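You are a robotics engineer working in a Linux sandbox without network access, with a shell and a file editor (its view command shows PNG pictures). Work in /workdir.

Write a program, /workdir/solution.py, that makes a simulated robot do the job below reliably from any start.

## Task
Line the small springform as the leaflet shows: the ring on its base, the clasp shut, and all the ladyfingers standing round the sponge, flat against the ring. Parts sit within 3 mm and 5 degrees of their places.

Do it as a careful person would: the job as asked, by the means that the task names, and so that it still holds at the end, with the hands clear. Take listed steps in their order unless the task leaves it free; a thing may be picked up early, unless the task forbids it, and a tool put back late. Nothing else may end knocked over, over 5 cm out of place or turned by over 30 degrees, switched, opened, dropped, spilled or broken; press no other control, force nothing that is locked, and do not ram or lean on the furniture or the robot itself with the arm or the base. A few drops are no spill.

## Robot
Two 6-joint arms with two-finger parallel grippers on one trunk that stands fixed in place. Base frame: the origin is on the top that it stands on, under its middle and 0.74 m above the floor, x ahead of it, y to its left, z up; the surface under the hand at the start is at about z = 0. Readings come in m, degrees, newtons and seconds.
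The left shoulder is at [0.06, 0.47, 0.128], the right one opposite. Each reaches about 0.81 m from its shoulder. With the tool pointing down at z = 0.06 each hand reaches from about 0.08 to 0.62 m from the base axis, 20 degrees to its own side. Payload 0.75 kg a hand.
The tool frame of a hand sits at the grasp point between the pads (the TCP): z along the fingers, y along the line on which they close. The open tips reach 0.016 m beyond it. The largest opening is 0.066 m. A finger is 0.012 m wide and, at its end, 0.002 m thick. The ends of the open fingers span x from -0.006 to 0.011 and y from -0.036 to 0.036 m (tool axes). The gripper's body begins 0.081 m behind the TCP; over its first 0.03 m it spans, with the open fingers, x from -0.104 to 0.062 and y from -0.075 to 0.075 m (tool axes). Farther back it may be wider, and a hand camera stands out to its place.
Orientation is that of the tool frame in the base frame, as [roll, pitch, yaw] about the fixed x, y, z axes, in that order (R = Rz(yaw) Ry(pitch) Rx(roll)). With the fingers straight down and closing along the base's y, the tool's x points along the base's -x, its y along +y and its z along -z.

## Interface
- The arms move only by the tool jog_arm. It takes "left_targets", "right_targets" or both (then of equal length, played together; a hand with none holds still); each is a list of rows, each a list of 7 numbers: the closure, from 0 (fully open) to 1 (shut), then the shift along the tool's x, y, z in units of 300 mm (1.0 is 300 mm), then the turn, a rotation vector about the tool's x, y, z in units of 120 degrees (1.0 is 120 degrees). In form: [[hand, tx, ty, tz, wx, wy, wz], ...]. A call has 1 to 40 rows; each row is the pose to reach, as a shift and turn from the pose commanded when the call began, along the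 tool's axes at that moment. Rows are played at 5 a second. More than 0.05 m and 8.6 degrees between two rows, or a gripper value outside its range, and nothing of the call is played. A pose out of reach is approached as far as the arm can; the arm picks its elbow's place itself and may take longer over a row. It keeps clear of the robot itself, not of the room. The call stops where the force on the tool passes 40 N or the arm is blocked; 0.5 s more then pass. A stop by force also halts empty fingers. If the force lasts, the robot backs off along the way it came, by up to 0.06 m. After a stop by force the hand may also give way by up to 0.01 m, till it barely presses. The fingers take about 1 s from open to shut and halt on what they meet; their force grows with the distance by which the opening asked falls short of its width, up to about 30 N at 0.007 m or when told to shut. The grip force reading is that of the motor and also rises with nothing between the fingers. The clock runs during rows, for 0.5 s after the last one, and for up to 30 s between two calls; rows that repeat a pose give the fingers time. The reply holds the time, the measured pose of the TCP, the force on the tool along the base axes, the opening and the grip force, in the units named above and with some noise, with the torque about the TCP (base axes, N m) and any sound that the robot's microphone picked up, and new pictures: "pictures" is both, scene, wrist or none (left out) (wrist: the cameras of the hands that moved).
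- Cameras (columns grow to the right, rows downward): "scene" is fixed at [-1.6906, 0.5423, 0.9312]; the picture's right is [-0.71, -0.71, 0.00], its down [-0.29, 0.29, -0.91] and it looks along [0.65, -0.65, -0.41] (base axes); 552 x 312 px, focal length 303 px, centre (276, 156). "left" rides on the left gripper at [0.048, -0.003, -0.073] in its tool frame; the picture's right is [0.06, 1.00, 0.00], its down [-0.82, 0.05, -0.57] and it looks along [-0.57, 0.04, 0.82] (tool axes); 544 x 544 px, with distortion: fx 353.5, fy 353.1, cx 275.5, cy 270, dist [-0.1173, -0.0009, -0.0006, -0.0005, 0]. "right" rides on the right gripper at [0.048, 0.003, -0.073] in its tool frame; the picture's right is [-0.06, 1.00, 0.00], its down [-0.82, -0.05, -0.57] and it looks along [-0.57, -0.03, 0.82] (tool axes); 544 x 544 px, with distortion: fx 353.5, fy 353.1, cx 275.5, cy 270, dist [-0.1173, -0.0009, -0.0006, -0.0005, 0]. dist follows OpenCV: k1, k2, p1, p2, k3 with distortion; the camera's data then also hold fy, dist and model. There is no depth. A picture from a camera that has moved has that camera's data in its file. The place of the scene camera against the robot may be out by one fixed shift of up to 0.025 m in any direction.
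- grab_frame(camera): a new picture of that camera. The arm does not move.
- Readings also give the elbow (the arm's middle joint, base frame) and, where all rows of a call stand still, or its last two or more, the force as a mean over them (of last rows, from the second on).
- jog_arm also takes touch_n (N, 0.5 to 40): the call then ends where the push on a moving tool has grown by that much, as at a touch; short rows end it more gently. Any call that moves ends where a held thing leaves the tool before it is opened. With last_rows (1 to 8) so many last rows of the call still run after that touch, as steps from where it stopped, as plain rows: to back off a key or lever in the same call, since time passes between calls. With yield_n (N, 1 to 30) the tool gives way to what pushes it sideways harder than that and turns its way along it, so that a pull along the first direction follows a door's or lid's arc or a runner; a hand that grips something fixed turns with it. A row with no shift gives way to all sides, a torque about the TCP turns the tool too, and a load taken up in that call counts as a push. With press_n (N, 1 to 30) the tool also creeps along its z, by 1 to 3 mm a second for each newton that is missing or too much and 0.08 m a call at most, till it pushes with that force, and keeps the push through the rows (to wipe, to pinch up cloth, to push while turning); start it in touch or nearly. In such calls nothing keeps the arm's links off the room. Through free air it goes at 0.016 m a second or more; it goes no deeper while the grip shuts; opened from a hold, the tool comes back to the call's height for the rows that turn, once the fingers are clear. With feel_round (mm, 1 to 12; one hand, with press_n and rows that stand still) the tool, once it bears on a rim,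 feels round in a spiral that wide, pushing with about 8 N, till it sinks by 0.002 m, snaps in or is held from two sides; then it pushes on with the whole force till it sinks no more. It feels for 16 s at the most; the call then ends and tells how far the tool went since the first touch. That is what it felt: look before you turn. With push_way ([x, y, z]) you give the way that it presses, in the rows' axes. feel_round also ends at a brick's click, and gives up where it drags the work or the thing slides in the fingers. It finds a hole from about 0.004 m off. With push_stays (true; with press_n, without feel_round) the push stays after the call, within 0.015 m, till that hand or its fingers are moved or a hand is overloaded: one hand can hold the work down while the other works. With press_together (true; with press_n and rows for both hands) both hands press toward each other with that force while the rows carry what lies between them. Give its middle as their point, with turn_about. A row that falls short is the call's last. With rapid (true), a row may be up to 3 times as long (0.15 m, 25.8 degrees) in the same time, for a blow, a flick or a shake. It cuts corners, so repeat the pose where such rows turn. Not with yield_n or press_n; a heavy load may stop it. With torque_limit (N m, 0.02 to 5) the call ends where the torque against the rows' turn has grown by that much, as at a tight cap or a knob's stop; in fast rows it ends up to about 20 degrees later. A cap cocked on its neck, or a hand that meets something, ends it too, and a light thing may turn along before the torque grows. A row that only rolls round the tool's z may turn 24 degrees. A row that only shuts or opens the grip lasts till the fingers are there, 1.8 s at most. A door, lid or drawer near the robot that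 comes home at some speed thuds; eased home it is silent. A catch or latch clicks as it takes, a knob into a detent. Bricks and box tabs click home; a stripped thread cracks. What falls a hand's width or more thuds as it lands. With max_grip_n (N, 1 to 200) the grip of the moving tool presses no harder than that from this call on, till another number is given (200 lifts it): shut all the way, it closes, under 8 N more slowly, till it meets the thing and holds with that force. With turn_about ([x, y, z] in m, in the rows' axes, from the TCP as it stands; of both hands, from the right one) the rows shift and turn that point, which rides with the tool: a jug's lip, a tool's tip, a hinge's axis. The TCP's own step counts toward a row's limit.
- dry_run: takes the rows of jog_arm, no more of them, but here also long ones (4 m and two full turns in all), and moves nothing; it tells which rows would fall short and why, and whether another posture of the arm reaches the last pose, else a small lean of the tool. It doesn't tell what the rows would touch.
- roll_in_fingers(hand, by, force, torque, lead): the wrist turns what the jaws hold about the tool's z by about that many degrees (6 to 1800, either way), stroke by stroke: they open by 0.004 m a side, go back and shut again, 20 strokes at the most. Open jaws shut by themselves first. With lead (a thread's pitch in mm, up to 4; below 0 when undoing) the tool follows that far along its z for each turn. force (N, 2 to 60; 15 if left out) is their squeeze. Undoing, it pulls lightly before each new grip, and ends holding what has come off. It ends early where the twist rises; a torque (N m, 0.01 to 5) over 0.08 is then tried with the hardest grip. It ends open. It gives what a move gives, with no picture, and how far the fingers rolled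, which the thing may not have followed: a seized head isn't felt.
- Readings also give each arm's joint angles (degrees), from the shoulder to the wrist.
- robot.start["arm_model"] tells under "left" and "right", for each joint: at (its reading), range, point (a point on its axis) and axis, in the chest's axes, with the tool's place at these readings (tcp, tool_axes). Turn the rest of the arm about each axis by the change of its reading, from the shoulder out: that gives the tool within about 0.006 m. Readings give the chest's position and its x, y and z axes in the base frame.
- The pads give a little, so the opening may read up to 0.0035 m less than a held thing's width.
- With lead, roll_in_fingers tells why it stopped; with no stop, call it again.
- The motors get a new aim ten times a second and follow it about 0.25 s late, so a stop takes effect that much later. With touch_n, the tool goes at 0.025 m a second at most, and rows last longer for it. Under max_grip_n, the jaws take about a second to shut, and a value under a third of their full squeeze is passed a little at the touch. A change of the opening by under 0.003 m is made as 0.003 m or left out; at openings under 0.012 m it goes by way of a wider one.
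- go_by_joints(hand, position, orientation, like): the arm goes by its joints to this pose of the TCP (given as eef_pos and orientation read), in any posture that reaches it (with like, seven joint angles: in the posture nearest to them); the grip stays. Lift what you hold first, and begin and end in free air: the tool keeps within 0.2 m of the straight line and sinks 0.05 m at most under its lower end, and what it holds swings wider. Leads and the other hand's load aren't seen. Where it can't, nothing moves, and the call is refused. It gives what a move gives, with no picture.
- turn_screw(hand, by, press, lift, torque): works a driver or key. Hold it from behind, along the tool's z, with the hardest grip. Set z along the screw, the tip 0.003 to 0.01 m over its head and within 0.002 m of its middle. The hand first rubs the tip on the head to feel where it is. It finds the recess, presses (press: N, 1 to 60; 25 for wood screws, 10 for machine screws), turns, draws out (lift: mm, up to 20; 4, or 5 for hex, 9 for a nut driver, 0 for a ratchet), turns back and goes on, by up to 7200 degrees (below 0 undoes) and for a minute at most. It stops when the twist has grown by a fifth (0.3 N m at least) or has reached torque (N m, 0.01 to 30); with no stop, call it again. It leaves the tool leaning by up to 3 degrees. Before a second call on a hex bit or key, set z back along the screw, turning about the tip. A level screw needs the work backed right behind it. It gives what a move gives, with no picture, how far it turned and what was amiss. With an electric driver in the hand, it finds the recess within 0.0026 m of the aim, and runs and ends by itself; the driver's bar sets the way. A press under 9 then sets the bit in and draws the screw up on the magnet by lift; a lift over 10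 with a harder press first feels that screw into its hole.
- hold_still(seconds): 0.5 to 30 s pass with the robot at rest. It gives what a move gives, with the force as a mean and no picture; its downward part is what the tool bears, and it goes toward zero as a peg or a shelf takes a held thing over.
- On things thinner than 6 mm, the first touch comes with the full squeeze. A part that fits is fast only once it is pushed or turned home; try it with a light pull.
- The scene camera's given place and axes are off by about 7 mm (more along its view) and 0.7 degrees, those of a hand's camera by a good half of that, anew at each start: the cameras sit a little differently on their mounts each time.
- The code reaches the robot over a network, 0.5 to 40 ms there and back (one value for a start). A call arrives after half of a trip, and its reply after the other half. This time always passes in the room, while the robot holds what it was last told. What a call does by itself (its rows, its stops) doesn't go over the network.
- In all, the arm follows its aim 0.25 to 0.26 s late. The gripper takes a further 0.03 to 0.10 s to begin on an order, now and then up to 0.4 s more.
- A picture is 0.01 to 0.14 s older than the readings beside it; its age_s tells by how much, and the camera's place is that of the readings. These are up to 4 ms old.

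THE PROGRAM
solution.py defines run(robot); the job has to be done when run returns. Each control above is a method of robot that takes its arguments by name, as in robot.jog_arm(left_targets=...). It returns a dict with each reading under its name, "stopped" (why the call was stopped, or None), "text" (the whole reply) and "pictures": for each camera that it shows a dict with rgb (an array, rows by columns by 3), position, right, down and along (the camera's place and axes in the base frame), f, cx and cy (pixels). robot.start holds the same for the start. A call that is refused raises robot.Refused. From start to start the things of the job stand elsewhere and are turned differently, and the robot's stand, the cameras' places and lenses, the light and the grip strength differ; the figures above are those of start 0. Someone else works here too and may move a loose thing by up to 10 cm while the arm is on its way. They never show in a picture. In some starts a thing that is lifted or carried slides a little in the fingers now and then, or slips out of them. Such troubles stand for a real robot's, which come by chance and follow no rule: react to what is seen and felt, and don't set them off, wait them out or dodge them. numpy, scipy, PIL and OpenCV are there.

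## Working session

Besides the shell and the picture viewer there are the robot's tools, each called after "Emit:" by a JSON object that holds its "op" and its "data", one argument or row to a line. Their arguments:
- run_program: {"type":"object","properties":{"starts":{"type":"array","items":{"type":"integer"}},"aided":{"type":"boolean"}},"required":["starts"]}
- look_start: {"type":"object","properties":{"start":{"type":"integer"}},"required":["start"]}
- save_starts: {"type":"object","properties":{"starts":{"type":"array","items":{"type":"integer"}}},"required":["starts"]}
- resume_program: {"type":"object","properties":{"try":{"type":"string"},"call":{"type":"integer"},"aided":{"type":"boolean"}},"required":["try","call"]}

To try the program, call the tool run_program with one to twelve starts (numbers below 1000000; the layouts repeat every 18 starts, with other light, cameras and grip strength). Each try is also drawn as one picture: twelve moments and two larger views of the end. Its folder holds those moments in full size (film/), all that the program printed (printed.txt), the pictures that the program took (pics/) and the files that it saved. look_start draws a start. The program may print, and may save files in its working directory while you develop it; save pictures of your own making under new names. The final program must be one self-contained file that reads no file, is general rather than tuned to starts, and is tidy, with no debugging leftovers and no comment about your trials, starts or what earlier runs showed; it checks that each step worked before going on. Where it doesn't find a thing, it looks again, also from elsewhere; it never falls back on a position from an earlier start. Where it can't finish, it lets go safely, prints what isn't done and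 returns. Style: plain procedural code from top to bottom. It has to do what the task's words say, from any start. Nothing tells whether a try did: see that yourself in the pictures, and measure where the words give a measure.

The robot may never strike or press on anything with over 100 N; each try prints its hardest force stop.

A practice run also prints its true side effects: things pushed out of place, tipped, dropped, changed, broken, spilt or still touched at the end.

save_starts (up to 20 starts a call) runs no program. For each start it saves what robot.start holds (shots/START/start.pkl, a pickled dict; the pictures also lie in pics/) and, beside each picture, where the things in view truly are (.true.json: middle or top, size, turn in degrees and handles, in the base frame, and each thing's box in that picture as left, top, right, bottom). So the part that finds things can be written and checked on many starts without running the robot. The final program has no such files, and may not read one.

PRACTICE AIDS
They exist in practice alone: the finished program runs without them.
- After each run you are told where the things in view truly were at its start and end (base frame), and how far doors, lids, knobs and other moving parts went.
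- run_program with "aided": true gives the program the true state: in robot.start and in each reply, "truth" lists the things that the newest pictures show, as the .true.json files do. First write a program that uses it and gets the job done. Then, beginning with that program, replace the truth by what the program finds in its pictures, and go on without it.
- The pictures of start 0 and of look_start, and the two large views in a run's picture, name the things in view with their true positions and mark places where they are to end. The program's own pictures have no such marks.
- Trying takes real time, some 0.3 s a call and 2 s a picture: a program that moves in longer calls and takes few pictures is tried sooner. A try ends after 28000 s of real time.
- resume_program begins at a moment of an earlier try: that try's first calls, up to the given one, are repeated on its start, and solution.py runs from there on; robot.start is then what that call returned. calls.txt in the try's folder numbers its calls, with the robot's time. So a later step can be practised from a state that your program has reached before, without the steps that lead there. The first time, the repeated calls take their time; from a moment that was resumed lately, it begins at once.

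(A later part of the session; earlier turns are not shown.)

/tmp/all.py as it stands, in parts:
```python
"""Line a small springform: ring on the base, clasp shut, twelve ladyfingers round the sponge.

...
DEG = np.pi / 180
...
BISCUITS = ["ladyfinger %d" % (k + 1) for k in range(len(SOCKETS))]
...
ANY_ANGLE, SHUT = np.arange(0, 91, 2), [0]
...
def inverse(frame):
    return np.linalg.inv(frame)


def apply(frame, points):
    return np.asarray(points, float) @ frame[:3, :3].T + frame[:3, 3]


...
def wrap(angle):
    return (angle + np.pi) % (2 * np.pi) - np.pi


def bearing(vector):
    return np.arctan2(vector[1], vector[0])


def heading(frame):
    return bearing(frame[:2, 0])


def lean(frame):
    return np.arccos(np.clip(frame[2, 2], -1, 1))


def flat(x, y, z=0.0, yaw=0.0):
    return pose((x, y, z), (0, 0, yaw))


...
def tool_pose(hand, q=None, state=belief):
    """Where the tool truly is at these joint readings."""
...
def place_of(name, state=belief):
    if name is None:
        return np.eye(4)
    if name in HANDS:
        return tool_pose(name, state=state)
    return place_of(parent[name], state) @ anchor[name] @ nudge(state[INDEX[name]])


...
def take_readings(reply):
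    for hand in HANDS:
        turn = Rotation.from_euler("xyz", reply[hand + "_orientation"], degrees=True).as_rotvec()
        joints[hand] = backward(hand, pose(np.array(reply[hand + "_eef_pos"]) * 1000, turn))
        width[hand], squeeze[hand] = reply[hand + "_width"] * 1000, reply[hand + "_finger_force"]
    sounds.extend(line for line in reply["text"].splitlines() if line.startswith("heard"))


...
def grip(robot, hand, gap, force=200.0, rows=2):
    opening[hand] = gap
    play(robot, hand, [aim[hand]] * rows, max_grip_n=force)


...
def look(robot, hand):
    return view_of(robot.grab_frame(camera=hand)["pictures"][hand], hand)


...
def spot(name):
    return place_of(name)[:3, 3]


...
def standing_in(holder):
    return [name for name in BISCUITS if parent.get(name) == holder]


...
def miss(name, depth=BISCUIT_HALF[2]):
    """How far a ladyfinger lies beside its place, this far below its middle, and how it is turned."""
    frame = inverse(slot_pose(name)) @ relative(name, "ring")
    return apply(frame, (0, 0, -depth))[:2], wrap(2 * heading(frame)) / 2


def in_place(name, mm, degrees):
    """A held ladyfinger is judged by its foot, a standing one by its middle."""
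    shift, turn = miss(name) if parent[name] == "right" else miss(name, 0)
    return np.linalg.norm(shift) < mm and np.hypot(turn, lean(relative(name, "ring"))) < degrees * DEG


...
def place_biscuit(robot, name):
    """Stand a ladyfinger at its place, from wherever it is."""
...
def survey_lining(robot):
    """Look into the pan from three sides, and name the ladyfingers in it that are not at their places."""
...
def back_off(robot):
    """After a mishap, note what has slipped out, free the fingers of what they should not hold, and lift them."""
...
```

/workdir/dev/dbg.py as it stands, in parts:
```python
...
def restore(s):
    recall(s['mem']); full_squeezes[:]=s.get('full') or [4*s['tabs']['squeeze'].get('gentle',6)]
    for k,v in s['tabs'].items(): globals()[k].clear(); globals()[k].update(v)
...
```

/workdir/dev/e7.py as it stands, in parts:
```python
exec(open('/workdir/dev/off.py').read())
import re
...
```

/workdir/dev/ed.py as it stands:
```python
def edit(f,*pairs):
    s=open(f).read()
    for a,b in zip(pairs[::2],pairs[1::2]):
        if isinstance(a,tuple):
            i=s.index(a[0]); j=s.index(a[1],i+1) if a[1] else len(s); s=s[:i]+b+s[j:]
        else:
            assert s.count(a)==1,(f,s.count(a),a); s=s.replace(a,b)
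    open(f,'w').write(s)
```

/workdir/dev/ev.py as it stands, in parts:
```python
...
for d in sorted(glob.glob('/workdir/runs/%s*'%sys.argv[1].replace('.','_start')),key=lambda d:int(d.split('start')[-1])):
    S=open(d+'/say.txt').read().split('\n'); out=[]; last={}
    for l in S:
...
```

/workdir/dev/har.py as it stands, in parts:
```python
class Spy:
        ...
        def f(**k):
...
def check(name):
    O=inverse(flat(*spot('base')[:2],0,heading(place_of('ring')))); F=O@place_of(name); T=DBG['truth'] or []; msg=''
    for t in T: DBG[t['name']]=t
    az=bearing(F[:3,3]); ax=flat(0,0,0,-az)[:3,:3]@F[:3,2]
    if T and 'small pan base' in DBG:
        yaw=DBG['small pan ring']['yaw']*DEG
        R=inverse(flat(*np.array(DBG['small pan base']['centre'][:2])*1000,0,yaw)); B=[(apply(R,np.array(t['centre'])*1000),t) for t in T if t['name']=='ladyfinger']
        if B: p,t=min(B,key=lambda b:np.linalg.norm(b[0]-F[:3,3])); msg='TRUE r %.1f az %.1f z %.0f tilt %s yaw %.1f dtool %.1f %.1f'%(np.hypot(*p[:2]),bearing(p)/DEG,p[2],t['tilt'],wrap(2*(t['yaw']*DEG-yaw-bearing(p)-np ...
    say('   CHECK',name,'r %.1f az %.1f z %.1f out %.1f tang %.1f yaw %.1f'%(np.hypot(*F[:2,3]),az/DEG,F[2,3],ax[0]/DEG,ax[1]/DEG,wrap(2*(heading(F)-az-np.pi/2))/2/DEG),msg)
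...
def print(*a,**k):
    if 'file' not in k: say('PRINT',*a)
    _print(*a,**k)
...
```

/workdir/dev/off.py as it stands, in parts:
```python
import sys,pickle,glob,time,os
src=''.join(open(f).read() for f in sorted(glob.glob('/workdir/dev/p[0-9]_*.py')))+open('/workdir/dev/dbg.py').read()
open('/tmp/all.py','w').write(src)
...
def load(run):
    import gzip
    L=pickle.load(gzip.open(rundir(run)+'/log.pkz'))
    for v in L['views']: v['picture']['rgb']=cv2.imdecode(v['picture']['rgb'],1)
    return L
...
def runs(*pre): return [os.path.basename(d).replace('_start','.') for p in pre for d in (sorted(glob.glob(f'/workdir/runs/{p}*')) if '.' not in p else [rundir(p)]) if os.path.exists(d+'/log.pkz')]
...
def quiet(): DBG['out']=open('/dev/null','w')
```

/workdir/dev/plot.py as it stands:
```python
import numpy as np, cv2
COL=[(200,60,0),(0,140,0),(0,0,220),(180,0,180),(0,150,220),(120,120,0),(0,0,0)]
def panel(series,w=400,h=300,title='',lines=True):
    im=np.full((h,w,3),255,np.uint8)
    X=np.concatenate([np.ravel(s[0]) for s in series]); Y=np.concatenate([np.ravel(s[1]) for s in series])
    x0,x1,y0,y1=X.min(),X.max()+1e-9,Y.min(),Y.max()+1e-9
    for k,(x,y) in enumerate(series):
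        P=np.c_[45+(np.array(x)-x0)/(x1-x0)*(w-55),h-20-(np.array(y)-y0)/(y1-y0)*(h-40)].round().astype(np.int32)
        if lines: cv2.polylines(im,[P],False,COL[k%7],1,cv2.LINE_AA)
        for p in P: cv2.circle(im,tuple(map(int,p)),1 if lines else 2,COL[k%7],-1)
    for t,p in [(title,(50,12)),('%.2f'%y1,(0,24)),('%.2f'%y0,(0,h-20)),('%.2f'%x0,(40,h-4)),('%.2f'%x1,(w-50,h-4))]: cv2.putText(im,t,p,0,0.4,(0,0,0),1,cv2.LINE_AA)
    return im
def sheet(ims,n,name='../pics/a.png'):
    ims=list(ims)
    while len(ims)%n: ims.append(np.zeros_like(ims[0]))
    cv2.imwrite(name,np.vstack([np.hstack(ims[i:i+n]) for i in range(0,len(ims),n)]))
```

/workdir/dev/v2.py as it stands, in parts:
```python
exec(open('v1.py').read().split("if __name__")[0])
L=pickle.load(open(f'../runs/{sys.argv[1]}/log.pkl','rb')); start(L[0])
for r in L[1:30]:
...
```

View /workdir/pics/a.png

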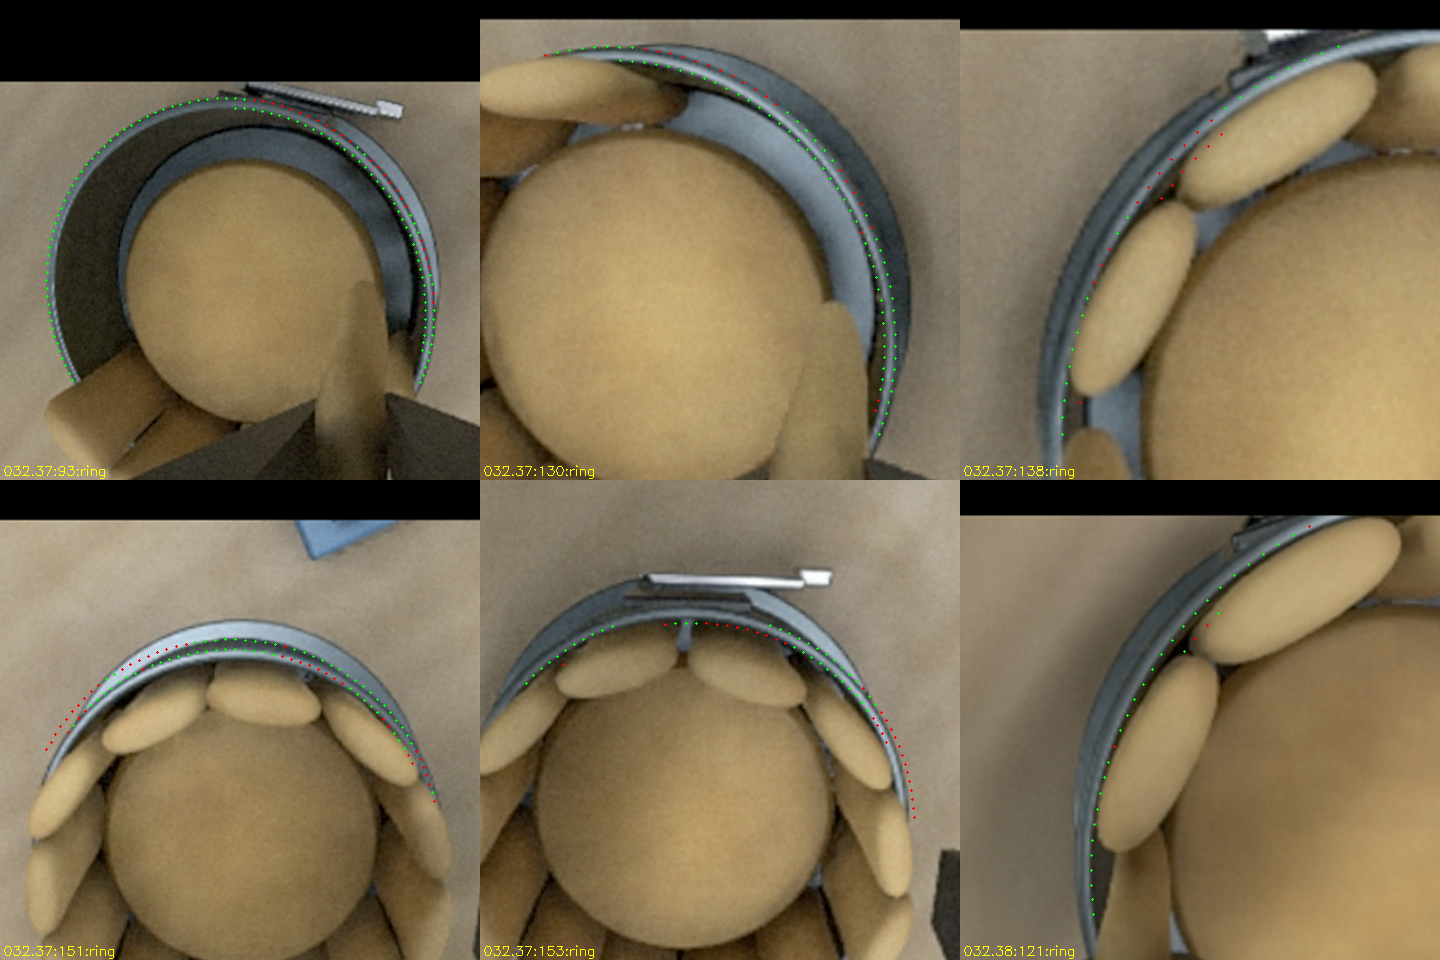

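```bash
cd /workdir/dev; cp p[1-5]_*.py e/; cat > rp.py <<'E'
"""rp.py olddir variant.py|- runs...: replays recorded runs through the present estimator"""
exec(open('/workdir/dev/off.py').read())
OLD={}; exec(''.join(open(f).read() for f in sorted(glob.glob('/workdir/dev/%s/p[0-9]_*.py'%sys.argv[1])))+open('/workdir/dev/dbg.py').read(),OLD)
quiet(); fit=_fit; view_of=_view_of
class Done(Exception): pass
class Rep:
    class Refused(Exception): pass
    def __init__(s,L):
        s.C=L['calls']; s.V={v['call']:v for v in L['views'][2:]}; s.i=0; s.truth={}
    def step(s):
        c=s.C[s.i]
        if c['n']=='end': raise Done
        s.i+=1; r=c['r']
        if r.get('truth'):
            s.truth.update({t['name']:t for t in r['truth']}); s.B=[t for t in r['truth'] if t['name']=='ladyfinger']
        if c['n']=='jog_arm': s.last=r; take_readings(r)
        return c
    def jog_arm(s,**k):
        while 'max_grip_n' in k and s.C[s.i]['n']=='jog_arm' and 'max_grip_n' not in s.C[s.i]['k']: s.step()
        c=s.C[s.i]
        if c['n']=='jog_arm' and ('max_grip_n' in k)==('max_grip_n' in c['k']): s.step()
        elif 'max_grip_n' in k: raise Done
        return s.last
    def grab_frame(s,camera):
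        while True:
            c=s.step()
            if c['n']=='grab_frame': return dict(pictures={camera:s.V[c['no']]['picture']})
            if 'max_grip_n' in c['k']: raise Done
def errors(name):
    T=R.truth; yaw=T['small pan ring']['yaw']*DEG; b=np.array(T['small pan base']['centre'][:2])*1000
    F=inverse(flat(*spot('base')[:2],0,heading(place_of('ring'))))@place_of(name); O=inverse(flat(*b,0,yaw))
    p,t=min([(apply(O,np.array(t['centre'])*1000),t) for t in R.B],key=lambda b:np.linalg.norm(b[0]-F[:3,3]))
    d=flat(0,0,0,-bearing(p))[:3,:3]@(p-F[:3,3])
    return [*d,wrap(2*(t['yaw']*DEG-yaw-heading(F)))/2/DEG,lean(F)/DEG-t['tilt']]
_in=in_place
def in_place(name,*a):
    OLD['restore'](R.C[R.i]['snap']); ok=OLD['in_place'](name,*a)
    if a[0]!=1.4: E.append([len(E2),a[0],BISCUITS.index(name),*errors(name),_in(name,*a)])
    return ok
if sys.argv[2]!='-': exec(open(sys.argv[2]).read())
E=[];E2=[]
for run_ in runs(*sys.argv[3:]):
    L=load(run_); R=Rep(L)
    first=[v for v in L['views'] if v['hand']=='right' and any(f['name']=='base' for f in v['fits'])][0]
    while R.i<first['call']-2: R.step()
    restore(L['calls'][R.i]['snap']); n=len(E)
    try:
        find_clasp(R,'right',SHUT,looks=3); y0=R.truth['small pan ring']['yaw']
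        for name in BISCUITS:
            for _ in range(3):
                try:
                    back_off(R); place_biscuit(R,name); break
                except Trouble as t:
                    if 'its place' not in str(t): print('   ',t)
        back_off(R); survey_lining(R)
    except Done: print('   desync',R.i,len(R.C))
    A=np.array(E[n:]); E2.append(0); f=lambda A:'%s +- %s'%(A[:,3:8].mean(0).round(1),A[:,3:8].std(0).round(1)) if len(A) else ''
    print(run_,'turn',R.truth['small pan ring']['yaw']-y0,'held',f(A[A[:,1]==1.2]),'survey',f(A[A[:,1]==2.4]),'flag',A[(A[:,1]==2.4)&(A[:,8]==0),2]+1)
A=np.array(E)
for k in (1.2,2.1,2.4):
    B=A[A[:,1]==k][:,3:8]; print(k,'mean',B.mean(0).round(2),'rms',np.sqrt((B**2).mean(0)).round(2),'max',np.abs(B).max(0).round(1))
E
cat > vB.py <<'E'
_sp=see_pan; _f=fit; _fc=find_clasp; LINING=[False]
def find_clasp(*a,**k):
    LINING[0]=False; _fc(*a,**k); LINING[0]=True
def fit(view,name,*a,**k):
    return 0 if LINING[0] and name in ('ring','lever') else _f(view,name,*a,**k)
_lo=loosen
def loosen(name,*a):
    if not (LINING[0] and name=='ring'): _lo(name,*a)
E
export OMP_NUM_THREADS=1 OPENBLAS_NUM_THREADS=1; (time python3 rp.py e - 032 > /tmp/a.txt 2>&1) & python3 rp.py e vB.py 032 > /tmp/b.txt 2>&1; wait; cat /tmp/a.txt /tmp/b.txt
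```

```text
032.24 turn 0.0 held [-0.5  0.2  0.6 -0.5 -0.2] +- [0.8 0.3 0.6 0.4 0.5] survey [-0.2  0.6 -0.1  0.1  0.3] +- [0.6 0.5 0.2 0.6 0.2] flag []
032.34 turn 0.0 held [-0.   0.1 -0.4  0.2 -0.2] +- [0.7 0.5 0.9 0.5 0.5] survey [-0.   1.6 -0.2  1.1  0.5] +- [0.5 0.5 0.2 1.1 0.3] flag []
032.35 turn -1.0 held [-0.   0.5 -0.3  0.8 -0.2] +- [0.4 0.6 1.  0.7 0.5] survey [-0.2  0.3 -0.1  0.5  0.2] +- [0.5 0.5 0.1 0.5 0.1] flag []
   desync 151 393
032.36 turn 0.0 held [-0.5 -0.2  0.1 -0.4 -0.1] +- [0.2 0.1 0.2 0.3 0.5] survey  flag []
032.37 turn 1.0 held [-0.   0.7  0.5 -0.1 -0.5] +- [0.5 0.6 0.8 0.6 0.9] survey [-0.5 -0.4 -0.2 -1.1  0.4] +- [0.6 0.4 0.2 0.8 0.4] flag [5.]
032.38 turn 0.0 held [-0.2  0.4  0.9 -0.5 -0.1] +- [0.5 0.6 0.5 0.4 0.6] survey [-0.2  1.3 -0.1  0.6  0.9] +- [1.3 0.7 0.1 3.  1.6] flag [ 1.  7. 12.]
032.39 turn 0.0 held [-0.2 -0.  -0.7  0.9 -0.1] +- [0.4 0.7 1.2 1.  0.6] survey [-0.2 -0.3 -0.1 -0.1  0.3] +- [0.4 0.2 0.2 0.9 0.1] flag []
032.40 turn 0.0 held [-0.2 -0.2  0.1 -0.1 -0.2] +- [0.4 0.6 1.  0.7 0.6] survey [-0.2 -0.1 -0.  -0.3  0.4] +- [0.6 0.7 0.2 0.3 0.3] flag []
1.2 mean [-0.13  0.3   0.09  0.14 -0.25] rms [0.57 0.73 1.06 0.85 0.68] max [2.7 2.3 3.  2.4 2.8]
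2.1 mean [-0.25  0.45 -0.1  -0.22  0.25] rms [0.62 0.79 0.13 1.05 0.46] max [2.2 2.3 0.3 2.9 1.4]
2.4 mean [-0.22  0.42 -0.1   0.11  0.43] rms [0.75 1.01 0.21 1.47 0.81] max [4.2 3.  0.5 7.  5.9]
032.24 turn 0.0 held [-0.3 -0.2  0.4 -0.7  0. ] +- [0.7 0.6 0.5 0.5 0.5] survey [-0.1 -0.1 -0.2 -0.5  0.2] +- [0.7 0.6 0.2 0.6 0.1] flag []
032.34 turn 0.0 held [-0.1  0.2 -0.3  0.3  0.1] +- [0.6 0.4 0.7 0.4 0.5] survey [ 0.1  0.4 -0.2  0.3  0.2] +- [0.5 0.5 0.1 0.4 0.1] flag []
032.35 turn -1.0 held [-0.1  0.6 -0.4  0.8  0.1] +- [0.5 0.9 1.  0.8 0.6] survey [-0.2  0.7 -0.3  1.1  0.2] +- [0.5 0.4 0.2 0.4 0.1] flag [3.]
   desync 151 393
032.36 turn 0.0 held [-0.3 -0.7 -0.1 -0.5  0.1] +- [0.4 0.  0.4 0.3 0.3] survey  flag []
032.37 turn 1.0 held [-0.2  0.7  0.7  0.  -0.2] +- [0.4 0.7 0.6 0.5 0.9] survey [-0.3 -0.2 -0.3 -0.7  0.3] +- [0.4 0.3 0.2 0.5 0.1] flag [5.]
032.38 turn 0.0 held [-0.3  0.3  1.  -0.6  0.1] +- [0.4 0.7 0.4 0.4 0.5] survey [-0.3 -0.3 -0.1 -0.5  0.2] +- [0.4 0.3 0.2 0.6 0.2] flag []
032.39 turn 0.0 held [-0.2 -0.  -0.7  0.8 -0.1] +- [0.5 0.6 1.2 0.9 0.5] survey [-0.1 -0.2 -0.2  0.1  0.3] +- [0.4 0.5 0.2 0.8 0.1] flag [6.]
032.40 turn 0.0 held [-0.3 -0.4  0.1 -0.2  0.1] +- [0.5 0.6 1.  0.8 0.7] survey [-0.1 -0.6 -0.1 -0.9  0.2] +- [0.5 0.6 0.2 0.4 0.1] flag []
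1.2 mean [-0.2   0.24  0.1   0.13  0.  ] rms [0.56 0.83 1.02 0.88 0.66] max [1.8 2.8 2.8 2.3 2.7]
2.1 mean [-0.24  0.22 -0.09 -0.23  0.24] rms [0.62 0.74 0.12 1.07 0.44] max [1.7 2.  0.3 2.7 1. ]
2.4 mean [-0.13 -0.03 -0.21 -0.16  0.22] rms [0.53 0.62 0.27 0.85 0.26] max [1.4 1.6 0.6 1.9 0.6]
real	1m58.806s
user	1m53.799s
sys	0m1.005s
```

```bash
cd /workdir/dev; python3 - <<'E'
from ed import edit
edit('rp.py',"_in(name,*a)])","_in(name,*a),np.sign(tool_pose('right')[:2,0]@np.cross((0,0,1),spot(name)-spot('base'))[:2])])","A=np.array(E)\n","A=np.array(E); np.save('/tmp/rp_%s.npy'%sys.argv[2][:2],A)\n")
E
cat > vC.py <<'E'
_sp=see_pan; _f=fit; _fc=find_clasp; LINING=[False]
def find_clasp(*a,**k):
    LINING[0]=False; _fc(*a,**k); LINING[0]=True
def fit(view,name,*a,**k):
    return 0 if LINING[0] and name in ('ring','lever') and len(standing_in('ring'))>6 else _f(view,name,*a,**k)
_lo=loosen
def loosen(name,*a):
    if not (LINING[0] and name=='ring' and len(standing_in('ring'))>6): _lo(name,*a)
E
export OMP_NUM_THREADS=1 OPENBLAS_NUM_THREADS=1; (python3 rp.py e vC.py 032 > /tmp/a.txt 2>&1) & python3 rp.py e vB.py 032 > /tmp/b.txt 2>&1; wait; tail -3 /tmp/a.txt; python3 - <<'E'
import numpy as np
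np.set_printoptions(precision=1,suppress=True,linewidth=200)
for v in ('vB','vC'):
  A=np.load('/tmp/rp_%s.npy'%v)
  for k in (1.2,2.1,2.4)[:1 if v=='vC' else 3]:
    print(v,k)
    for r in np.unique(A[:,0]):
        B=A[(A[:,0]==r)&(A[:,1]==k)]
        if len(B)>8: print(int(r),' '.join('%5.1f%s'%(B[B[:,2]==j,4].mean(),'+-'[int(B[B[:,2]==j,9].mean()<0)]) for j in range(12)))
E
```

```text
1.2 mean [-0.17  0.25  0.12  0.09 -0.22] rms [0.55 0.74 1.02 0.92 0.66] max [1.8 2.3 2.7 2.4 2.8]
2.1 mean [-0.25  0.33 -0.1  -0.28  0.23] rms [0.61 0.77 0.13 1.15 0.43] max [1.6 2.3 0.3 3.  1.4]
2.4 mean [-0.17 -0.21 -0.16 -0.4   0.23] rms [0.52 0.64 0.27 0.99 0.28] max [1.4 1.8 1.5 4.4 1.1]
vB 1.2
0  -0.0-  -0.2-  -0.2-  -0.4-   0.8+   0.6+   0.3+  -0.5+  -0.1+  -0.6+  -1.3-  -1.2-
1   0.4-  -0.4-   0.8-   0.5-   0.3+   0.5+   0.5+  -0.2+  -0.3+   0.1+  -0.6-   0.3-
2  -0.1-  -0.2-  -0.3-   0.0-   1.7+   1.1+   0.7+   0.9+   1.1+   1.6+  -0.3-   0.7-
4   0.6-  -0.4-  -0.0-   1.1-   1.0+   1.6+   1.3+   1.3+   1.2+   1.4+  -0.2-  -1.2-
5  -0.1-  -0.5-  -0.8-  -0.7-   0.6+   1.0+   0.7+  -0.2+   0.9+   0.6+   0.5-  -0.6-
6   0.6-   0.3-   0.1-  -0.5+   0.7+  -0.5+  -0.2+  -0.1+   0.6+  -0.7-   0.6-   0.4-
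7   0.1-   0.4-  -0.5-  -0.8-  -0.2+   0.1+  -0.1+   0.1+  -1.1+   0.6+  -1.3-  -0.8-
vB 2.1
0   0.4-   0.4-   0.2-  -0.7-   1.1+   0.6+   0.2+  -0.7+  -0.9+  -0.1+  -0.8-  -0.5-
1  -0.2-  -0.0-   0.2-   0.6-   0.6+   0.8+   0.5+   0.3+   0.8+  -0.1+  -0.3-   0.6-
2  -0.2-  -1.1-  -0.6-  -0.0-   1.9+   1.9+   1.6+   2.0+   0.8+   1.6+   1.0-   0.5-
4   0.8-   0.2-   0.4-   0.8-   1.6+   1.1+   1.2+   0.9+   0.5+   0.9+  -0.8-   0.0-
5  -0.2-  -0.4-  -0.7-  -0.4-  -0.4+   0.4+   0.4+   0.3+   0.6+   0.4+   0.7-   0.1-
6   0.5-   0.0-  -0.2-  -0.6+  -0.4+   0.2+   0.5+   0.1+   0.9+  -0.7-   0.2-   0.6-
7   0.3-   0.3-  -0.1-  -0.6-   0.5+   0.8+  -1.0+  -1.0+  -0.3+  -0.5+  -0.8-  -0.1-
vB 2.4
0   0.3-   0.6-   0.5+  -0.0+   0.6+  -0.1+  -0.3+  -1.1+  -1.3-  -0.4-  -0.3-  -0.4-
1   0.5-   0.9-   0.9+   1.1+   1.0+   0.2+   0.1+  -0.2+   0.0-  -0.3-   0.1-   0.5-
2   0.9-   1.6-   0.6+   0.8+   0.8+   0.8+   1.0+   0.7+  -0.2-   1.1-   0.5-   0.5-
4  -0.9-  -0.1-   0.0+  -0.3+  -0.3+  -0.3+   0.2+   0.1+  -0.2-   0.1-  -0.2-   0.1-
5  -0.3-  -0.1-  -0.0+  -0.8+  -0.3+  -0.9+   0.2+  -0.9+  -0.2-  -0.2-   0.1-  -0.3-
6   0.6-   0.5-  -0.2+  -0.5+  -0.5+  -0.5+  -1.0+  -0.5+  -0.2-  -0.1-   0.1-   0.4-
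7  -0.0-   0.1-  -0.1+  -0.6+  -0.5+  -0.4+  -1.5+  -1.6+  -1.1-  -1.4-  -0.2-  -0.1-
vC 1.2
0   0.4-   0.4-   0.4-   0.0-   0.2+  -0.0+  -0.1+  -0.3+  -0.2+  -0.7+  -1.0-  -1.1-
1   0.8-   0.1-   1.1-   0.6-  -0.5+  -0.3+   0.2+  -0.4+  -0.3+   0.1+  -0.3-   0.4-
2   0.3-   0.3-   0.4-   0.3-   1.1+   0.7+   0.4+   1.1+   1.1+   1.6+  -0.0-   0.7-
4   0.7-  -0.2-   0.2-   1.2-   1.0+   1.2+   0.9+   1.1+   1.1+   1.2+  -0.1-  -1.1-
5   0.3-   0.0-  -0.3-  -0.2-   0.1+   0.2+   0.2+  -0.5+   0.9+   0.4+   0.6-  -0.5-
6   1.0-   0.8-   0.4-  -0.9+   0.1+  -1.2+  -0.6+   0.0+   0.8+  -0.1-   0.8-   0.6-
7   0.5-   0.8-   0.1-  -0.2-  -0.5+  -0.6+  -0.8+   0.1+  -1.1+   0.6+  -0.9-  -0.7-
```

```bash
cd /workdir/dev; grep -H "PRINT" ../runs/0{2[4-9],3[0-2]}*/say.txt | grep -v "is lined\|not at its place\|shifted" | grep -v "^../runs/031" | sed 's/..\/runs\///; s/\/say.txt//' | cut -c1-150 | head -50; python3 - <<'E'
import pickle,gzip,glob,numpy as np
for d in sorted(glob.glob('/workdir/runs/0[23]*')):
    try: L=pickle.load(gzip.open(d+'/log.pkz'))
    except Exception: continue
    last={}
    for c in L['calls']:
        for t in (c.get('r') or {}).get('truth') or []:
            n=t['name']
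            if n in('small pan base','small pan ring','biscuit rack','springform leaflet','striped tea towel'):
                p=np.array(t['centre'])
                if n in last and np.linalg.norm(p-last[n][0])>0.015 and not any('max_grip_n' in (k.get('k') or {}) and 'left_targets' in k['k'] for k in L['calls'][max(last[n][2]-(14 if 'ring' in n else 0),0):c['no']]): print(d[14:],n,'c',last[n][2],c['no'],((p-last[n][0])*1000).round(),t.get('yaw',0)-last[n][1])
                last[n]=(p,t.get('yaw',0),c['no'])
E
```

```text
024_start11:[c34 v16 t34] PRINT Trying again: the ring does not sit on the base
024_start11:[c66 v30 t66] PRINT Trying again: the ring does not sit on the base
024_start11:[c85 v38 t87] PRINT Trying again: the base has been moved
024_start11:[c104 v47 t105] PRINT Trying again: the ring does not sit on the base
024_start13:[c107 v36 t146] PRINT Trying again: the clasp was not found
024_start13:[c228 v82 t276] PRINT Trying again: ladyfinger 6 has slipped
024_start14:[c71 v26 t96] PRINT Trying again: the rack was not found
024_start14:[c77 v29 t112] PRINT Trying again: the rack was not found
024_start14:[c265 v97 t353] PRINT Trying again: ladyfinger 8 has slipped
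024_start15:[c110 v38 t164] PRINT Trying again: the clasp was not found
024_start15:[c121 v43 t182] PRINT Trying again: the clasp was not found
024_start15:[c232 v85 t309] PRINT Trying again: the right arm was stopped: stopped in row 5 (right hand): the held thing left the tool; the commanded 
024_start8:[c95 v32 t124] PRINT Trying again: the clasp was not found
024_start8:[c106 v37 t146] PRINT Trying again: the clasp was not found
024_start8:[c150 v50 t218] PRINT Trying again: the right arm was stopped: stopped in row 1 (right hand): the held thing left the tool; the commanded p
029_start24:[c15 v7 t16] PRINT Trying again: the left arm was stopped: stopped in row 6 (left hand): the held thing left the tool; the commanded pose 
029_start25:[c83 v26 t106] PRINT Trying again: the clasp did not click shut
029_start25:[c96 v30 t126] PRINT Trying again: the clasp did not click shut
029_start25:[c109 v34 t144] PRINT Trying again: the clasp did not click shut
029_start25:[c122 v38 t163] PRINT Trying again: the clasp did not click shut
030_start25:[c82 v3 t104] PRINT 13 10 0 (24.8, 13.3) ang 7.5 turn 0.9 []
030_start25:[c94 v7 t120] PRINT 13 20 0 (27.799999999999997, 12.8) ang 7.7 turn 1.8 []
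030_start25:[c108 v12 t139] PRINT 13 30 0 (26.4, 11.5) ang 7.4 turn 9.4 []
030_start25:[c120 v16 t155] PRINT 15 10 0 (25.0, 12.9) ang 7.7 turn 0.5 []
030_start25:[c138 v23 t181] PRINT 15 20 0 (27.599999999999998, 12.1) ang 6.9 turn 3.0 []
030_start25:[c152 v28 t201] PRINT 15 30 0 (27.2, 12.4) ang 7.3 turn 8.7 []
030_start25:[c164 v32 t218] PRINT 16.5 10 0 (24.8, 12.7) ang 7.6 turn 0.7 []
030_start25:[c176 v36 t234] PRINT 16.5 20 0 (26.4, 13.4) ang 7.7 turn 4.8 []
030_start25:[c188 v40 t249] PRINT 16.5 30 0 (26.4, 13.6) ang 7.6 turn 10.3 []
030_start25:[c200 v44 t265] PRINT 18 10 0 (23.599999999999998, 16.3) ang 2.0 turn 2.2 ['heard: click']
032_start35:[c9 v5 t9] PRINT Trouble: the ring has been moved
022_start0 small pan base c 74 75 [-22. -17.   0.] -2.0
022_start0 small pan base c 75 76 [-33. -23.   0.] -3.0
022_start0 small pan base c 76 77 [-23. -17.   0.] -1.0
022_start0 small pan base c 77 78 [-28. -20.   0.] -1.0
022_start0 small pan base c 78 79 [-32. -21.   0.] 0.0
022_start0 small pan base c 79 80 [-28. -19.   0.] -1.0
022_start0 small pan base c 80 81 [-14. -30.   0.] 0.0
022_start0 small pan base c 81 82 [-10. -30.   0.] -1.0
022_start3 small pan base c 107 108 [-24. -15.   0.] 0.0
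022_start3 small pan base c 108 109 [-32. -18.   0.] 0.0
022_start3 small pan base c 109 110 [-30. -16.   0.] -1.0
022_start3 small pan base c 110 111 [-33. -20.   0.] 0.0
022_start3 small pan base c 111 112 [-29. -17.   0.] 0.0
022_start3 small pan base c 112 113 [-12. -25.   0.] -1.0
022_start3 small pan base c 113 114 [-10. -25.   0.] 0.0
022_start4 small pan base c 93 94 [-20. -15.   0.] -2.0
022_start4 small pan base c 94 95 [-29. -20.   0.] 0.0
022_start4 small pan base c 95 96 [-31. -20.   0.] -2.0
022_start4 small pan base c 96 97 [-25. -16.   0.] 0.0
022_start4 small pan base c 97 98 [-14. -24.   0.] 0.0
022_start4 small pan base c 98 99 [-13. -25.   0.] 0.0
022_start4 small pan base c 99 100 [-14. -21.   0.] -1.0
022_start5 small pan base c 76 77 [-21. -21.   0.] 0.0
022_start5 small pan base c 77 78 [-31. -31.   0.] 0.0
022_start6 small pan base c 86 87 [-22. -17.   0.] -1.0
022_start6 small pan base c 87 88 [-32. -29.   0.] -2.0
022_start6 small pan base c 88 89 [-25. -22.   0.] 0.0
022_start6 small pan base c 89 90 [-25. -22.   0.] 1.0
022_start6 small pan base c 90 91 [-27. -23.   0.] -1.0
022_start6 small pan base c 91 92 [-28. -24.   0.] 0.0
022_start6 small pan base c 92 93 [-12. -24.   0.] 0.0
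022_start6 small pan base c 93 94 [-10. -26.   0.] 0.0
024_start1 small pan base c 94 95 [-24.  -6.   0.] -1.0
024_start1 small pan base c 95 96 [-33.  -9.   0.] -1.0
024_start1 small pan base c 96 97 [-20. -12.   0.] 0.0
024_start1 small pan base c 97 98 [-22. -16.   0.] 0.0
024_start10 small pan base c 78 79 [-26.  -9.   0.] -1.0
024_start10 small pan base c 79 80 [-35. -16.   0.] -4.0
024_start10 small pan base c 80 81 [-31. -13.   0.] -4.0
024_start10 small pan base c 81 82 [-31. -14.   0.] -4.0
024_start10 small pan base c 82 83 [-32. -14.   0.] 0.0
024_start10 small pan base c 83 84 [-12. -25.   0.] -1.0
024_start10 small pan base c 84 85 [-12. -23.   0.] -1.0
024_start12 small pan base c 101 102 [-24.  -9.   0.] -1.0
024_start12 small pan base c 102 103 [-32. -11.   0.] -1.0
024_start12 small pan base c 103 104 [-27. -10.   0.] 0.0
024_start13 small pan base c 84 85 [-16. -28.   0.] 0.0
024_start13 small pan base c 85 86 [-19. -34.   0.] 0.0
024_start13 small pan base c 86 87 [-17. -33.   0.] -1.0
024_start13 small pan base c 87 88 [-17. -31.   0.] 1.0
024_start13 small pan base c 88 89 [-19. -33.   0.] 0.0
024_start13 small pan base c 89 90 [-15. -31.   0.] -1.0
024_start13 small pan base c 90 91 [-14. -33.   0.] 0.0
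024_start14 small pan base c 95 96 [-20. -19.   0.] 0.0
024_start14 small pan base c 96 97 [-26. -26.   0.] 0.0
024_start14 small pan base c 97 98 [-25. -23.   0.] -1.0
024_start14 small pan base c 98 99 [-21. -24.   0.] 0.0
024_start15 small pan base c 90 91 [-30. -13.   0.] -2.0
024_start15 small pan base c 91 92 [-43. -17.   0.] -2.0
024_start15 small pan base c 92 93 [-34. -14.   0.] 0.0
024_start15 small pan base c 93 94 [-13. -23.   0.] 0.0
024_start15 small pan base c 94 95 [ -7. -27.   0.] -1.0
024_start7 small pan base c 110 111 [-23. -16.   0.] 0.0
024_start7 small pan base c 111 112 [-31. -21.   0.] -3.0
024_start7 small pan base c 112 113 [-25. -16.   0.] 0.0
024_start7 small pan base c 113 114 [-31. -22.   0.] -1.0
024_start7 small pan base c 114 115 [-25. -17.   0.] 0.0
024_start7 small pan base c 115 116 [-16. -21.   0.] 0.0
024_start7 small pan base c 116 117 [-23. -25.   0.] 0.0
024_start7 small pan base c 117 118 [-18. -22.   0.] 0.0
024_start8 small pan base c 121 122 [-22. -22.   0.] 0.0
024_start8 small pan base c 122 123 [-31. -25.   0.] 0.0
024_start8 small pan base c 123 124 [-31. -27.   0.] 0.0
024_start8 small pan base c 124 125 [-32. -24.   0.] -2.0
024_start8 small pan base c 125 126 [-15. -25.   0.] 0.0
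024_start8 small pan base c 126 127 [-12. -24.   0.] 0.0
024_start9 small pan base c 93 94 [-24. -19.   0.] -1.0
024_start9 small pan base c 94 95 [-33. -26.   0.] -1.0
024_start9 small pan base c 95 96 [-27. -24.   0.] 0.0
024_start9 small pan base c 96 97 [-31. -22.   0.] -3.0
024_start9 small pan base c 97 98 [-28. -23.   0.] 0.0
024_start9 small pan base c 98 99 [-30. -25.   0.] -1.0
028_start11 small pan base c 82 83 [-29. -12.   0.] -2.0
028_start11 small pan base c 83 84 [-38. -14.   0.] 0.0
028_start11 small pan base c 84 85 [-40. -16.   0.] 0.0
028_start11 small pan base c 85 86 [-31. -13.   0.] -1.0
028_start11 small pan base c 86 87 [-11. -26.   0.] 0.0
028_start11 small pan base c 87 88 [-11. -27.   0.] 0.0
028_start11 small pan base c 88 89 [-11. -28.   0.] 0.0
028_start14 small pan base c 93 94 [-22. -20.   0.] -1.0
028_start14 small pan base c 94 95 [-27. -26.   0.] 0.0
028_start14 small pan base c 95 96 [-28. -25.   0.] 0.0
028_start14 small pan base c 96 97 [-25. -24.   0.] -1.0
028_start15 small pan base c 76 77 [-23. -12.   0.] -2.0
028_start15 small pan base c 77 78 [-33. -16.   0.] -1.0
028_start15 small pan base c 78 79 [-30. -13.   0.] -1.0
028_start15 small pan base c 79 80 [-29. -14.   0.] 0.0
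028_start15 small pan base c 80 81 [-10. -24.   0.] -1.0
028_start15 small pan base c 81 82 [-11. -27.   0.] 0.0
028_start16 small pan base c 83 84 [-19. -25.   0.] -1.0
028_start16 small pan base c 84 85 [-20. -31.   0.] -1.0
028_start16 small pan base c 85 86 [-23. -31.   0.] 0.0
028_start16 small pan base c 86 87 [-18. -28.   0.] 1.0
028_start17 small pan base c 82 83 [-24. -10.   0.] -1.0
028_start17 small pan base c 83 84 [-33. -13.   0.] 0.0
028_start17 small pan base c 84 85 [-30. -12.   0.] 0.0
028_start17 small pan base c 85 86 [-29. -12.   0.] -1.0
028_start17 small pan base c 86 87 [-26. -10.   0.] 0.0
028_start17 small pan base c 87 88 [-15. -26.   0.] 0.0
028_start17 small pan base c 88 89 [-10. -28.   0.] -1.0
028_start17 small pan base c 89 90 [ -9. -28.   0.] 0.0
028_start18 small pan base c 82 83 [-25. -17.   0.] -1.0
028_start18 small pan base c 83 84 [-31. -22.   0.] -1.0
028_start18 small pan base c 84 85 [-28. -20.   0.] 0.0
028_start18 small pan base c 85 86 [-31. -21.   0.] 0.0
028_start18 small pan base c 86 87 [-30. -22.   0.] -1.0
028_start18 small pan base c 87 88 [-13. -36.   0.] 0.0
028_start18 small pan base c 88 89 [-15. -35.   0.] 0.0
028_start19 small pan base c 76 77 [-15.  -7.   0.] -1.0
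028_start19 small pan base c 77 78 [-16.  -7.   0.] 1.0
028_start19 small pan base c 78 79 [-20. -12.   0.] -1.0
028_start19 small pan base c 79 80 [-15. -10.   0.] -1.0
028_start8 small pan base c 91 92 [-19. -19.   0.] 0.0
028_start8 small pan base c 92 93 [-28. -27.   0.] -1.0
028_start8 small pan base c 93 94 [-21. -21.   0.] 0.0
028_start8 small pan base c 94 95 [-28. -26.   0.] 0.0
028_start8 small pan base c 95 96 [-25. -23.   0.] 0.0
028_start8 small pan base c 96 97 [-11. -25.   0.] 0.0
028_start8 small pan base c 97 98 [ -8. -25.   0.] 0.0
029_start20 small pan base c 74 75 [-26. -14.   0.] 0.0
029_start20 small pan base c 75 76 [-40. -17.   0.] 0.0
029_start20 small pan base c 76 77 [-28. -19.   0.] 1.0
029_start20 small pan base c 77 78 [-22. -19.   0.] 0.0
029_start20 small pan base c 78 79 [-25. -20.   0.] 0.0
029_start21 small pan base c 92 93 [-28. -13.   0.] -4.0
029_start21 small pan base c 93 94 [-31. -18.   0.] 0.0
029_start21 small pan base c 94 95 [-31. -14.   0.] -2.0
029_start21 small pan base c 95 96 [-31. -17.   0.] 0.0
029_start21 small pan base c 96 97 [-33. -15.   0.] 0.0
029_start21 small pan base c 97 98 [-11. -25.   0.] -1.0
029_start21 small pan base c 98 99 [-10. -24.   0.] -1.0
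029_start22 small pan base c 80 81 [-24. -12.   0.] -1.0
029_start22 small pan base c 81 82 [-36. -18.   0.] -1.0
029_start22 small pan base c 82 83 [-29. -15.   0.] 0.0
029_start22 small pan base c 83 84 [-33. -19.   0.] -1.0
029_start22 small pan base c 84 85 [-17. -34.   0.] 0.0
029_start22 small pan base c 85 86 [-11. -35.   0.] 0.0
029_start23 small pan base c 93 94 [-16. -13.   0.] 0.0
029_start23 small pan base c 94 95 [-23. -17.   0.] 0.0
029_start23 small pan base c 95 96 [-23. -18.   0.] 0.0
029_start26 small pan base c 99 100 [-23. -21.   0.] -1.0
029_start26 small pan base c 100 101 [-26. -25.   0.] 0.0
029_start26 small pan base c 101 102 [-28. -25.   0.] 0.0
029_start26 small pan base c 102 103 [-25. -25.   0.] 0.0
029_start26 small pan base c 103 104 [-13. -35.   0.] -1.0
029_start26 small pan base c 104 105 [-15. -37.   0.] 0.0
029_start27 small pan base c 74 75 [-25. -24.   0.] 0.0
029_start27 small pan base c 75 76 [-27. -30.   0.] 0.0
029_start27 small pan base c 76 77 [-24. -27.   0.] 0.0
029_start27 small pan base c 77 78 [-30. -28.   0.] 0.0
029_start27 small pan base c 78 79 [-15. -15.   0.] 0.0
029_start27 small pan base c 79 80 [-12. -14.   0.] 0.0
029_start28 small pan base c 76 77 [-28. -11.   0.] -2.0
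029_start28 small pan base c 77 78 [-35. -15.   0.] 0.0
029_start28 small pan base c 78 79 [-33. -13.   0.] -2.0
029_start28 small pan base c 79 80 [-30. -13.   0.] 0.0
029_start28 small pan base c 80 81 [-34. -13.   0.] 0.0
029_start28 small pan base c 81 82 [-10. -23.   0.] 0.0
029_start28 small pan base c 82 83 [-10. -26.   0.] -1.0
029_start29 small pan base c 82 83 [-33. -11.   0.] 0.0
029_start29 small pan base c 83 84 [-39. -14.   0.] -1.0
029_start29 small pan base c 84 85 [-38. -14.   0.] 0.0
029_start29 small pan base c 85 86 [-39. -12.   0.] -1.0
029_start29 small pan base c 86 87 [-13. -26.   0.] 0.0
029_start29 small pan base c 87 88 [ -9. -26.   0.] 0.0
029_start29 small pan base c 88 89 [ -6. -27.   0.] 0.0
029_start30 small pan base c 93 94 [-28.  -9.   0.] -2.0
029_start30 small pan base c 94 95 [-40. -13.   0.] -1.0
029_start30 small pan base c 95 96 [-36.  -9.   0.] -1.0
029_start31 small pan base c 74 75 [-15. -20.   0.] 0.0
029_start31 small pan base c 75 76 [-22. -29.   0.] -1.0
029_start31 small pan base c 76 77 [-16. -26.   0.] 0.0
029_start31 small pan base c 77 78 [-22. -28.   0.] 0.0
029_start31 small pan base c 78 79 [-18. -26.   0.] 0.0
029_start31 small pan base c 79 80 [-12. -35.   0.] -1.0
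029_start31 small pan base c 80 81 [ -9. -33.   0.] 1.0
029_start31 small pan base c 81 82 [ -8. -33.   0.] 0.0
030_start25 small pan base c 182 183 [ 7. 15.  0.] 6.0
030_start25 small pan ring c 182 183 [ 8. 14.  0.] 11.0
031_start25 small pan base c 99 100 [-28. -21.   0.] -1.0
031_start25 small pan base c 100 101 [-35. -22.   0.] 0.0
031_start25 small pan base c 101 102 [-28. -20.   0.] 0.0
031_start25 small pan base c 102 103 [-31. -24.   0.] 0.0
031_start25 small pan base c 103 104 [-17. -23.   0.] 0.0
031_start25 small pan base c 104 105 [-18. -23.   0.] -1.0
031_start25 small pan base c 105 106 [-19. -24.   0.] 0.0
031_start32 small pan base c 74 75 [-26. -22.   0.] -1.0
031_start32 small pan base c 75 76 [-32. -27.   0.] 0.0
031_start32 small pan base c 76 77 [-32. -25.   0.] 0.0
031_start32 small pan base c 77 78 [-29. -26.   0.] -1.0
031_start33 small pan base c 74 75 [-25. -14.   0.] 0.0
031_start33 small pan base c 75 76 [-27. -14.   0.] -1.0
031_start33 small pan base c 76 77 [-30. -15.   0.] 0.0
031_start33 small pan base c 77 78 [-29. -16.   0.] -1.0
031_start33 small pan base c 78 79 [-16. -25.   0.] -1.0
031_start33 small pan base c 79 80 [-14. -26.   0.] 0.0
032_start24 small pan base c 99 100 [-25. -18.   0.] -2.0
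032_start24 small pan base c 100 101 [-30. -21.   0.] 1.0
032_start24 small pan base c 101 102 [-28. -19.   0.] -1.0
032_start24 small pan base c 102 103 [-27. -20.   0.] 0.0
032_start24 small pan base c 103 104 [-29. -22.   0.] 0.0
032_start24 small pan base c 104 105 [-27. -21.   0.] -1.0
032_start24 small pan base c 105 106 [-12. -33.   0.] 0.0
032_start24 small pan base c 106 107 [ -9. -37.   0.] 0.0
032_start34 small pan base c 91 92 [-19. -26.   0.] 0.0
032_start34 small pan base c 92 93 [-26. -32.   0.] 0.0
032_start34 small pan base c 93 94 [-23. -31.   0.] 0.0
032_start34 small pan base c 94 95 [-24. -30.   0.] 0.0
032_start35 small pan ring c 7 8 [-65. -47.   0.] -11.0
032_start35 small pan base c 99 100 [-27. -10.   0.] 0.0
032_start35 small pan base c 100 101 [-37. -17.   0.] -2.0
032_start35 small pan base c 101 102 [-33. -13.   0.] -1.0
032_start35 small pan base c 102 103 [-33. -14.   0.] -1.0
032_start35 small pan base c 103 104 [-28. -14.   0.] 0.0
032_start35 small pan base c 104 105 [-13. -25.   0.] -1.0
032_start35 small pan base c 105 106 [-12. -28.   0.] -1.0
032_start35 small pan base c 106 107 [ -9. -26.   0.] 0.0
032_start36 small pan base c 91 92 [-21. -16.   0.] 0.0
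032_start36 small pan base c 92 93 [-32. -19.   0.] 0.0
032_start36 small pan base c 93 94 [-26. -19.   0.] 1.0
032_start36 small pan base c 94 95 [-28. -19.   0.] -1.0
032_start36 small pan base c 95 96 [-28. -18.   0.] 0.0
032_start36 small pan base c 96 97 [-30. -20.   0.] 0.0
032_start36 small pan base c 97 98 [-18. -34.   0.] -1.0
032_start36 small pan base c 98 99 [-12. -36.   0.] 1.0
032_start37 small pan base c 93 94 [-20. -14.   0.] 0.0
032_start37 small pan base c 94 95 [-27. -19.   0.] 0.0
032_start37 small pan base c 95 96 [-10. -12.   0.] 0.0
032_start38 small pan base c 75 76 [-29. -17.   0.] -1.0
032_start38 small pan base c 76 77 [-36. -20.   0.] 0.0
032_start38 small pan base c 77 78 [-36. -18.   0.] 0.0
032_start38 small pan base c 78 79 [-24. -20.   0.] 0.0
032_start38 small pan base c 79 80 [-22. -21.   0.] 0.0
032_start39 small pan base c 75 76 [-28. -18.   0.] -1.0
032_start39 small pan base c 76 77 [-33. -19.   0.] 0.0
032_start39 small pan base c 77 78 [-32. -18.   0.] 0.0
032_start39 small pan base c 78 79 [-33. -20.   0.] 0.0
032_start39 small pan base c 79 80 [-33. -20.   0.] 0.0
032_start39 small pan base c 80 81 [-11. -19.   0.] -1.0
032_start39 small pan base c 81 82 [-12. -21.   0.] 0.0
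032_start40 small pan base c 93 94 [-23. -12.   0.] 0.0
032_start40 small pan base c 94 95 [-32. -17.   0.] -2.0
032_start40 small pan base c 95 96 [-33. -17.   0.] 0.0
032_start40 small pan base c 96 97 [-25. -13.   0.] -2.0
032_start40 small pan base c 97 98 [-35. -17.   0.] 0.0
032_start40 small pan base c 98 99 [-16. -34.   0.] 0.0
032_start40 small pan base c 99 100 [-13. -35.   0.] 0.0
```

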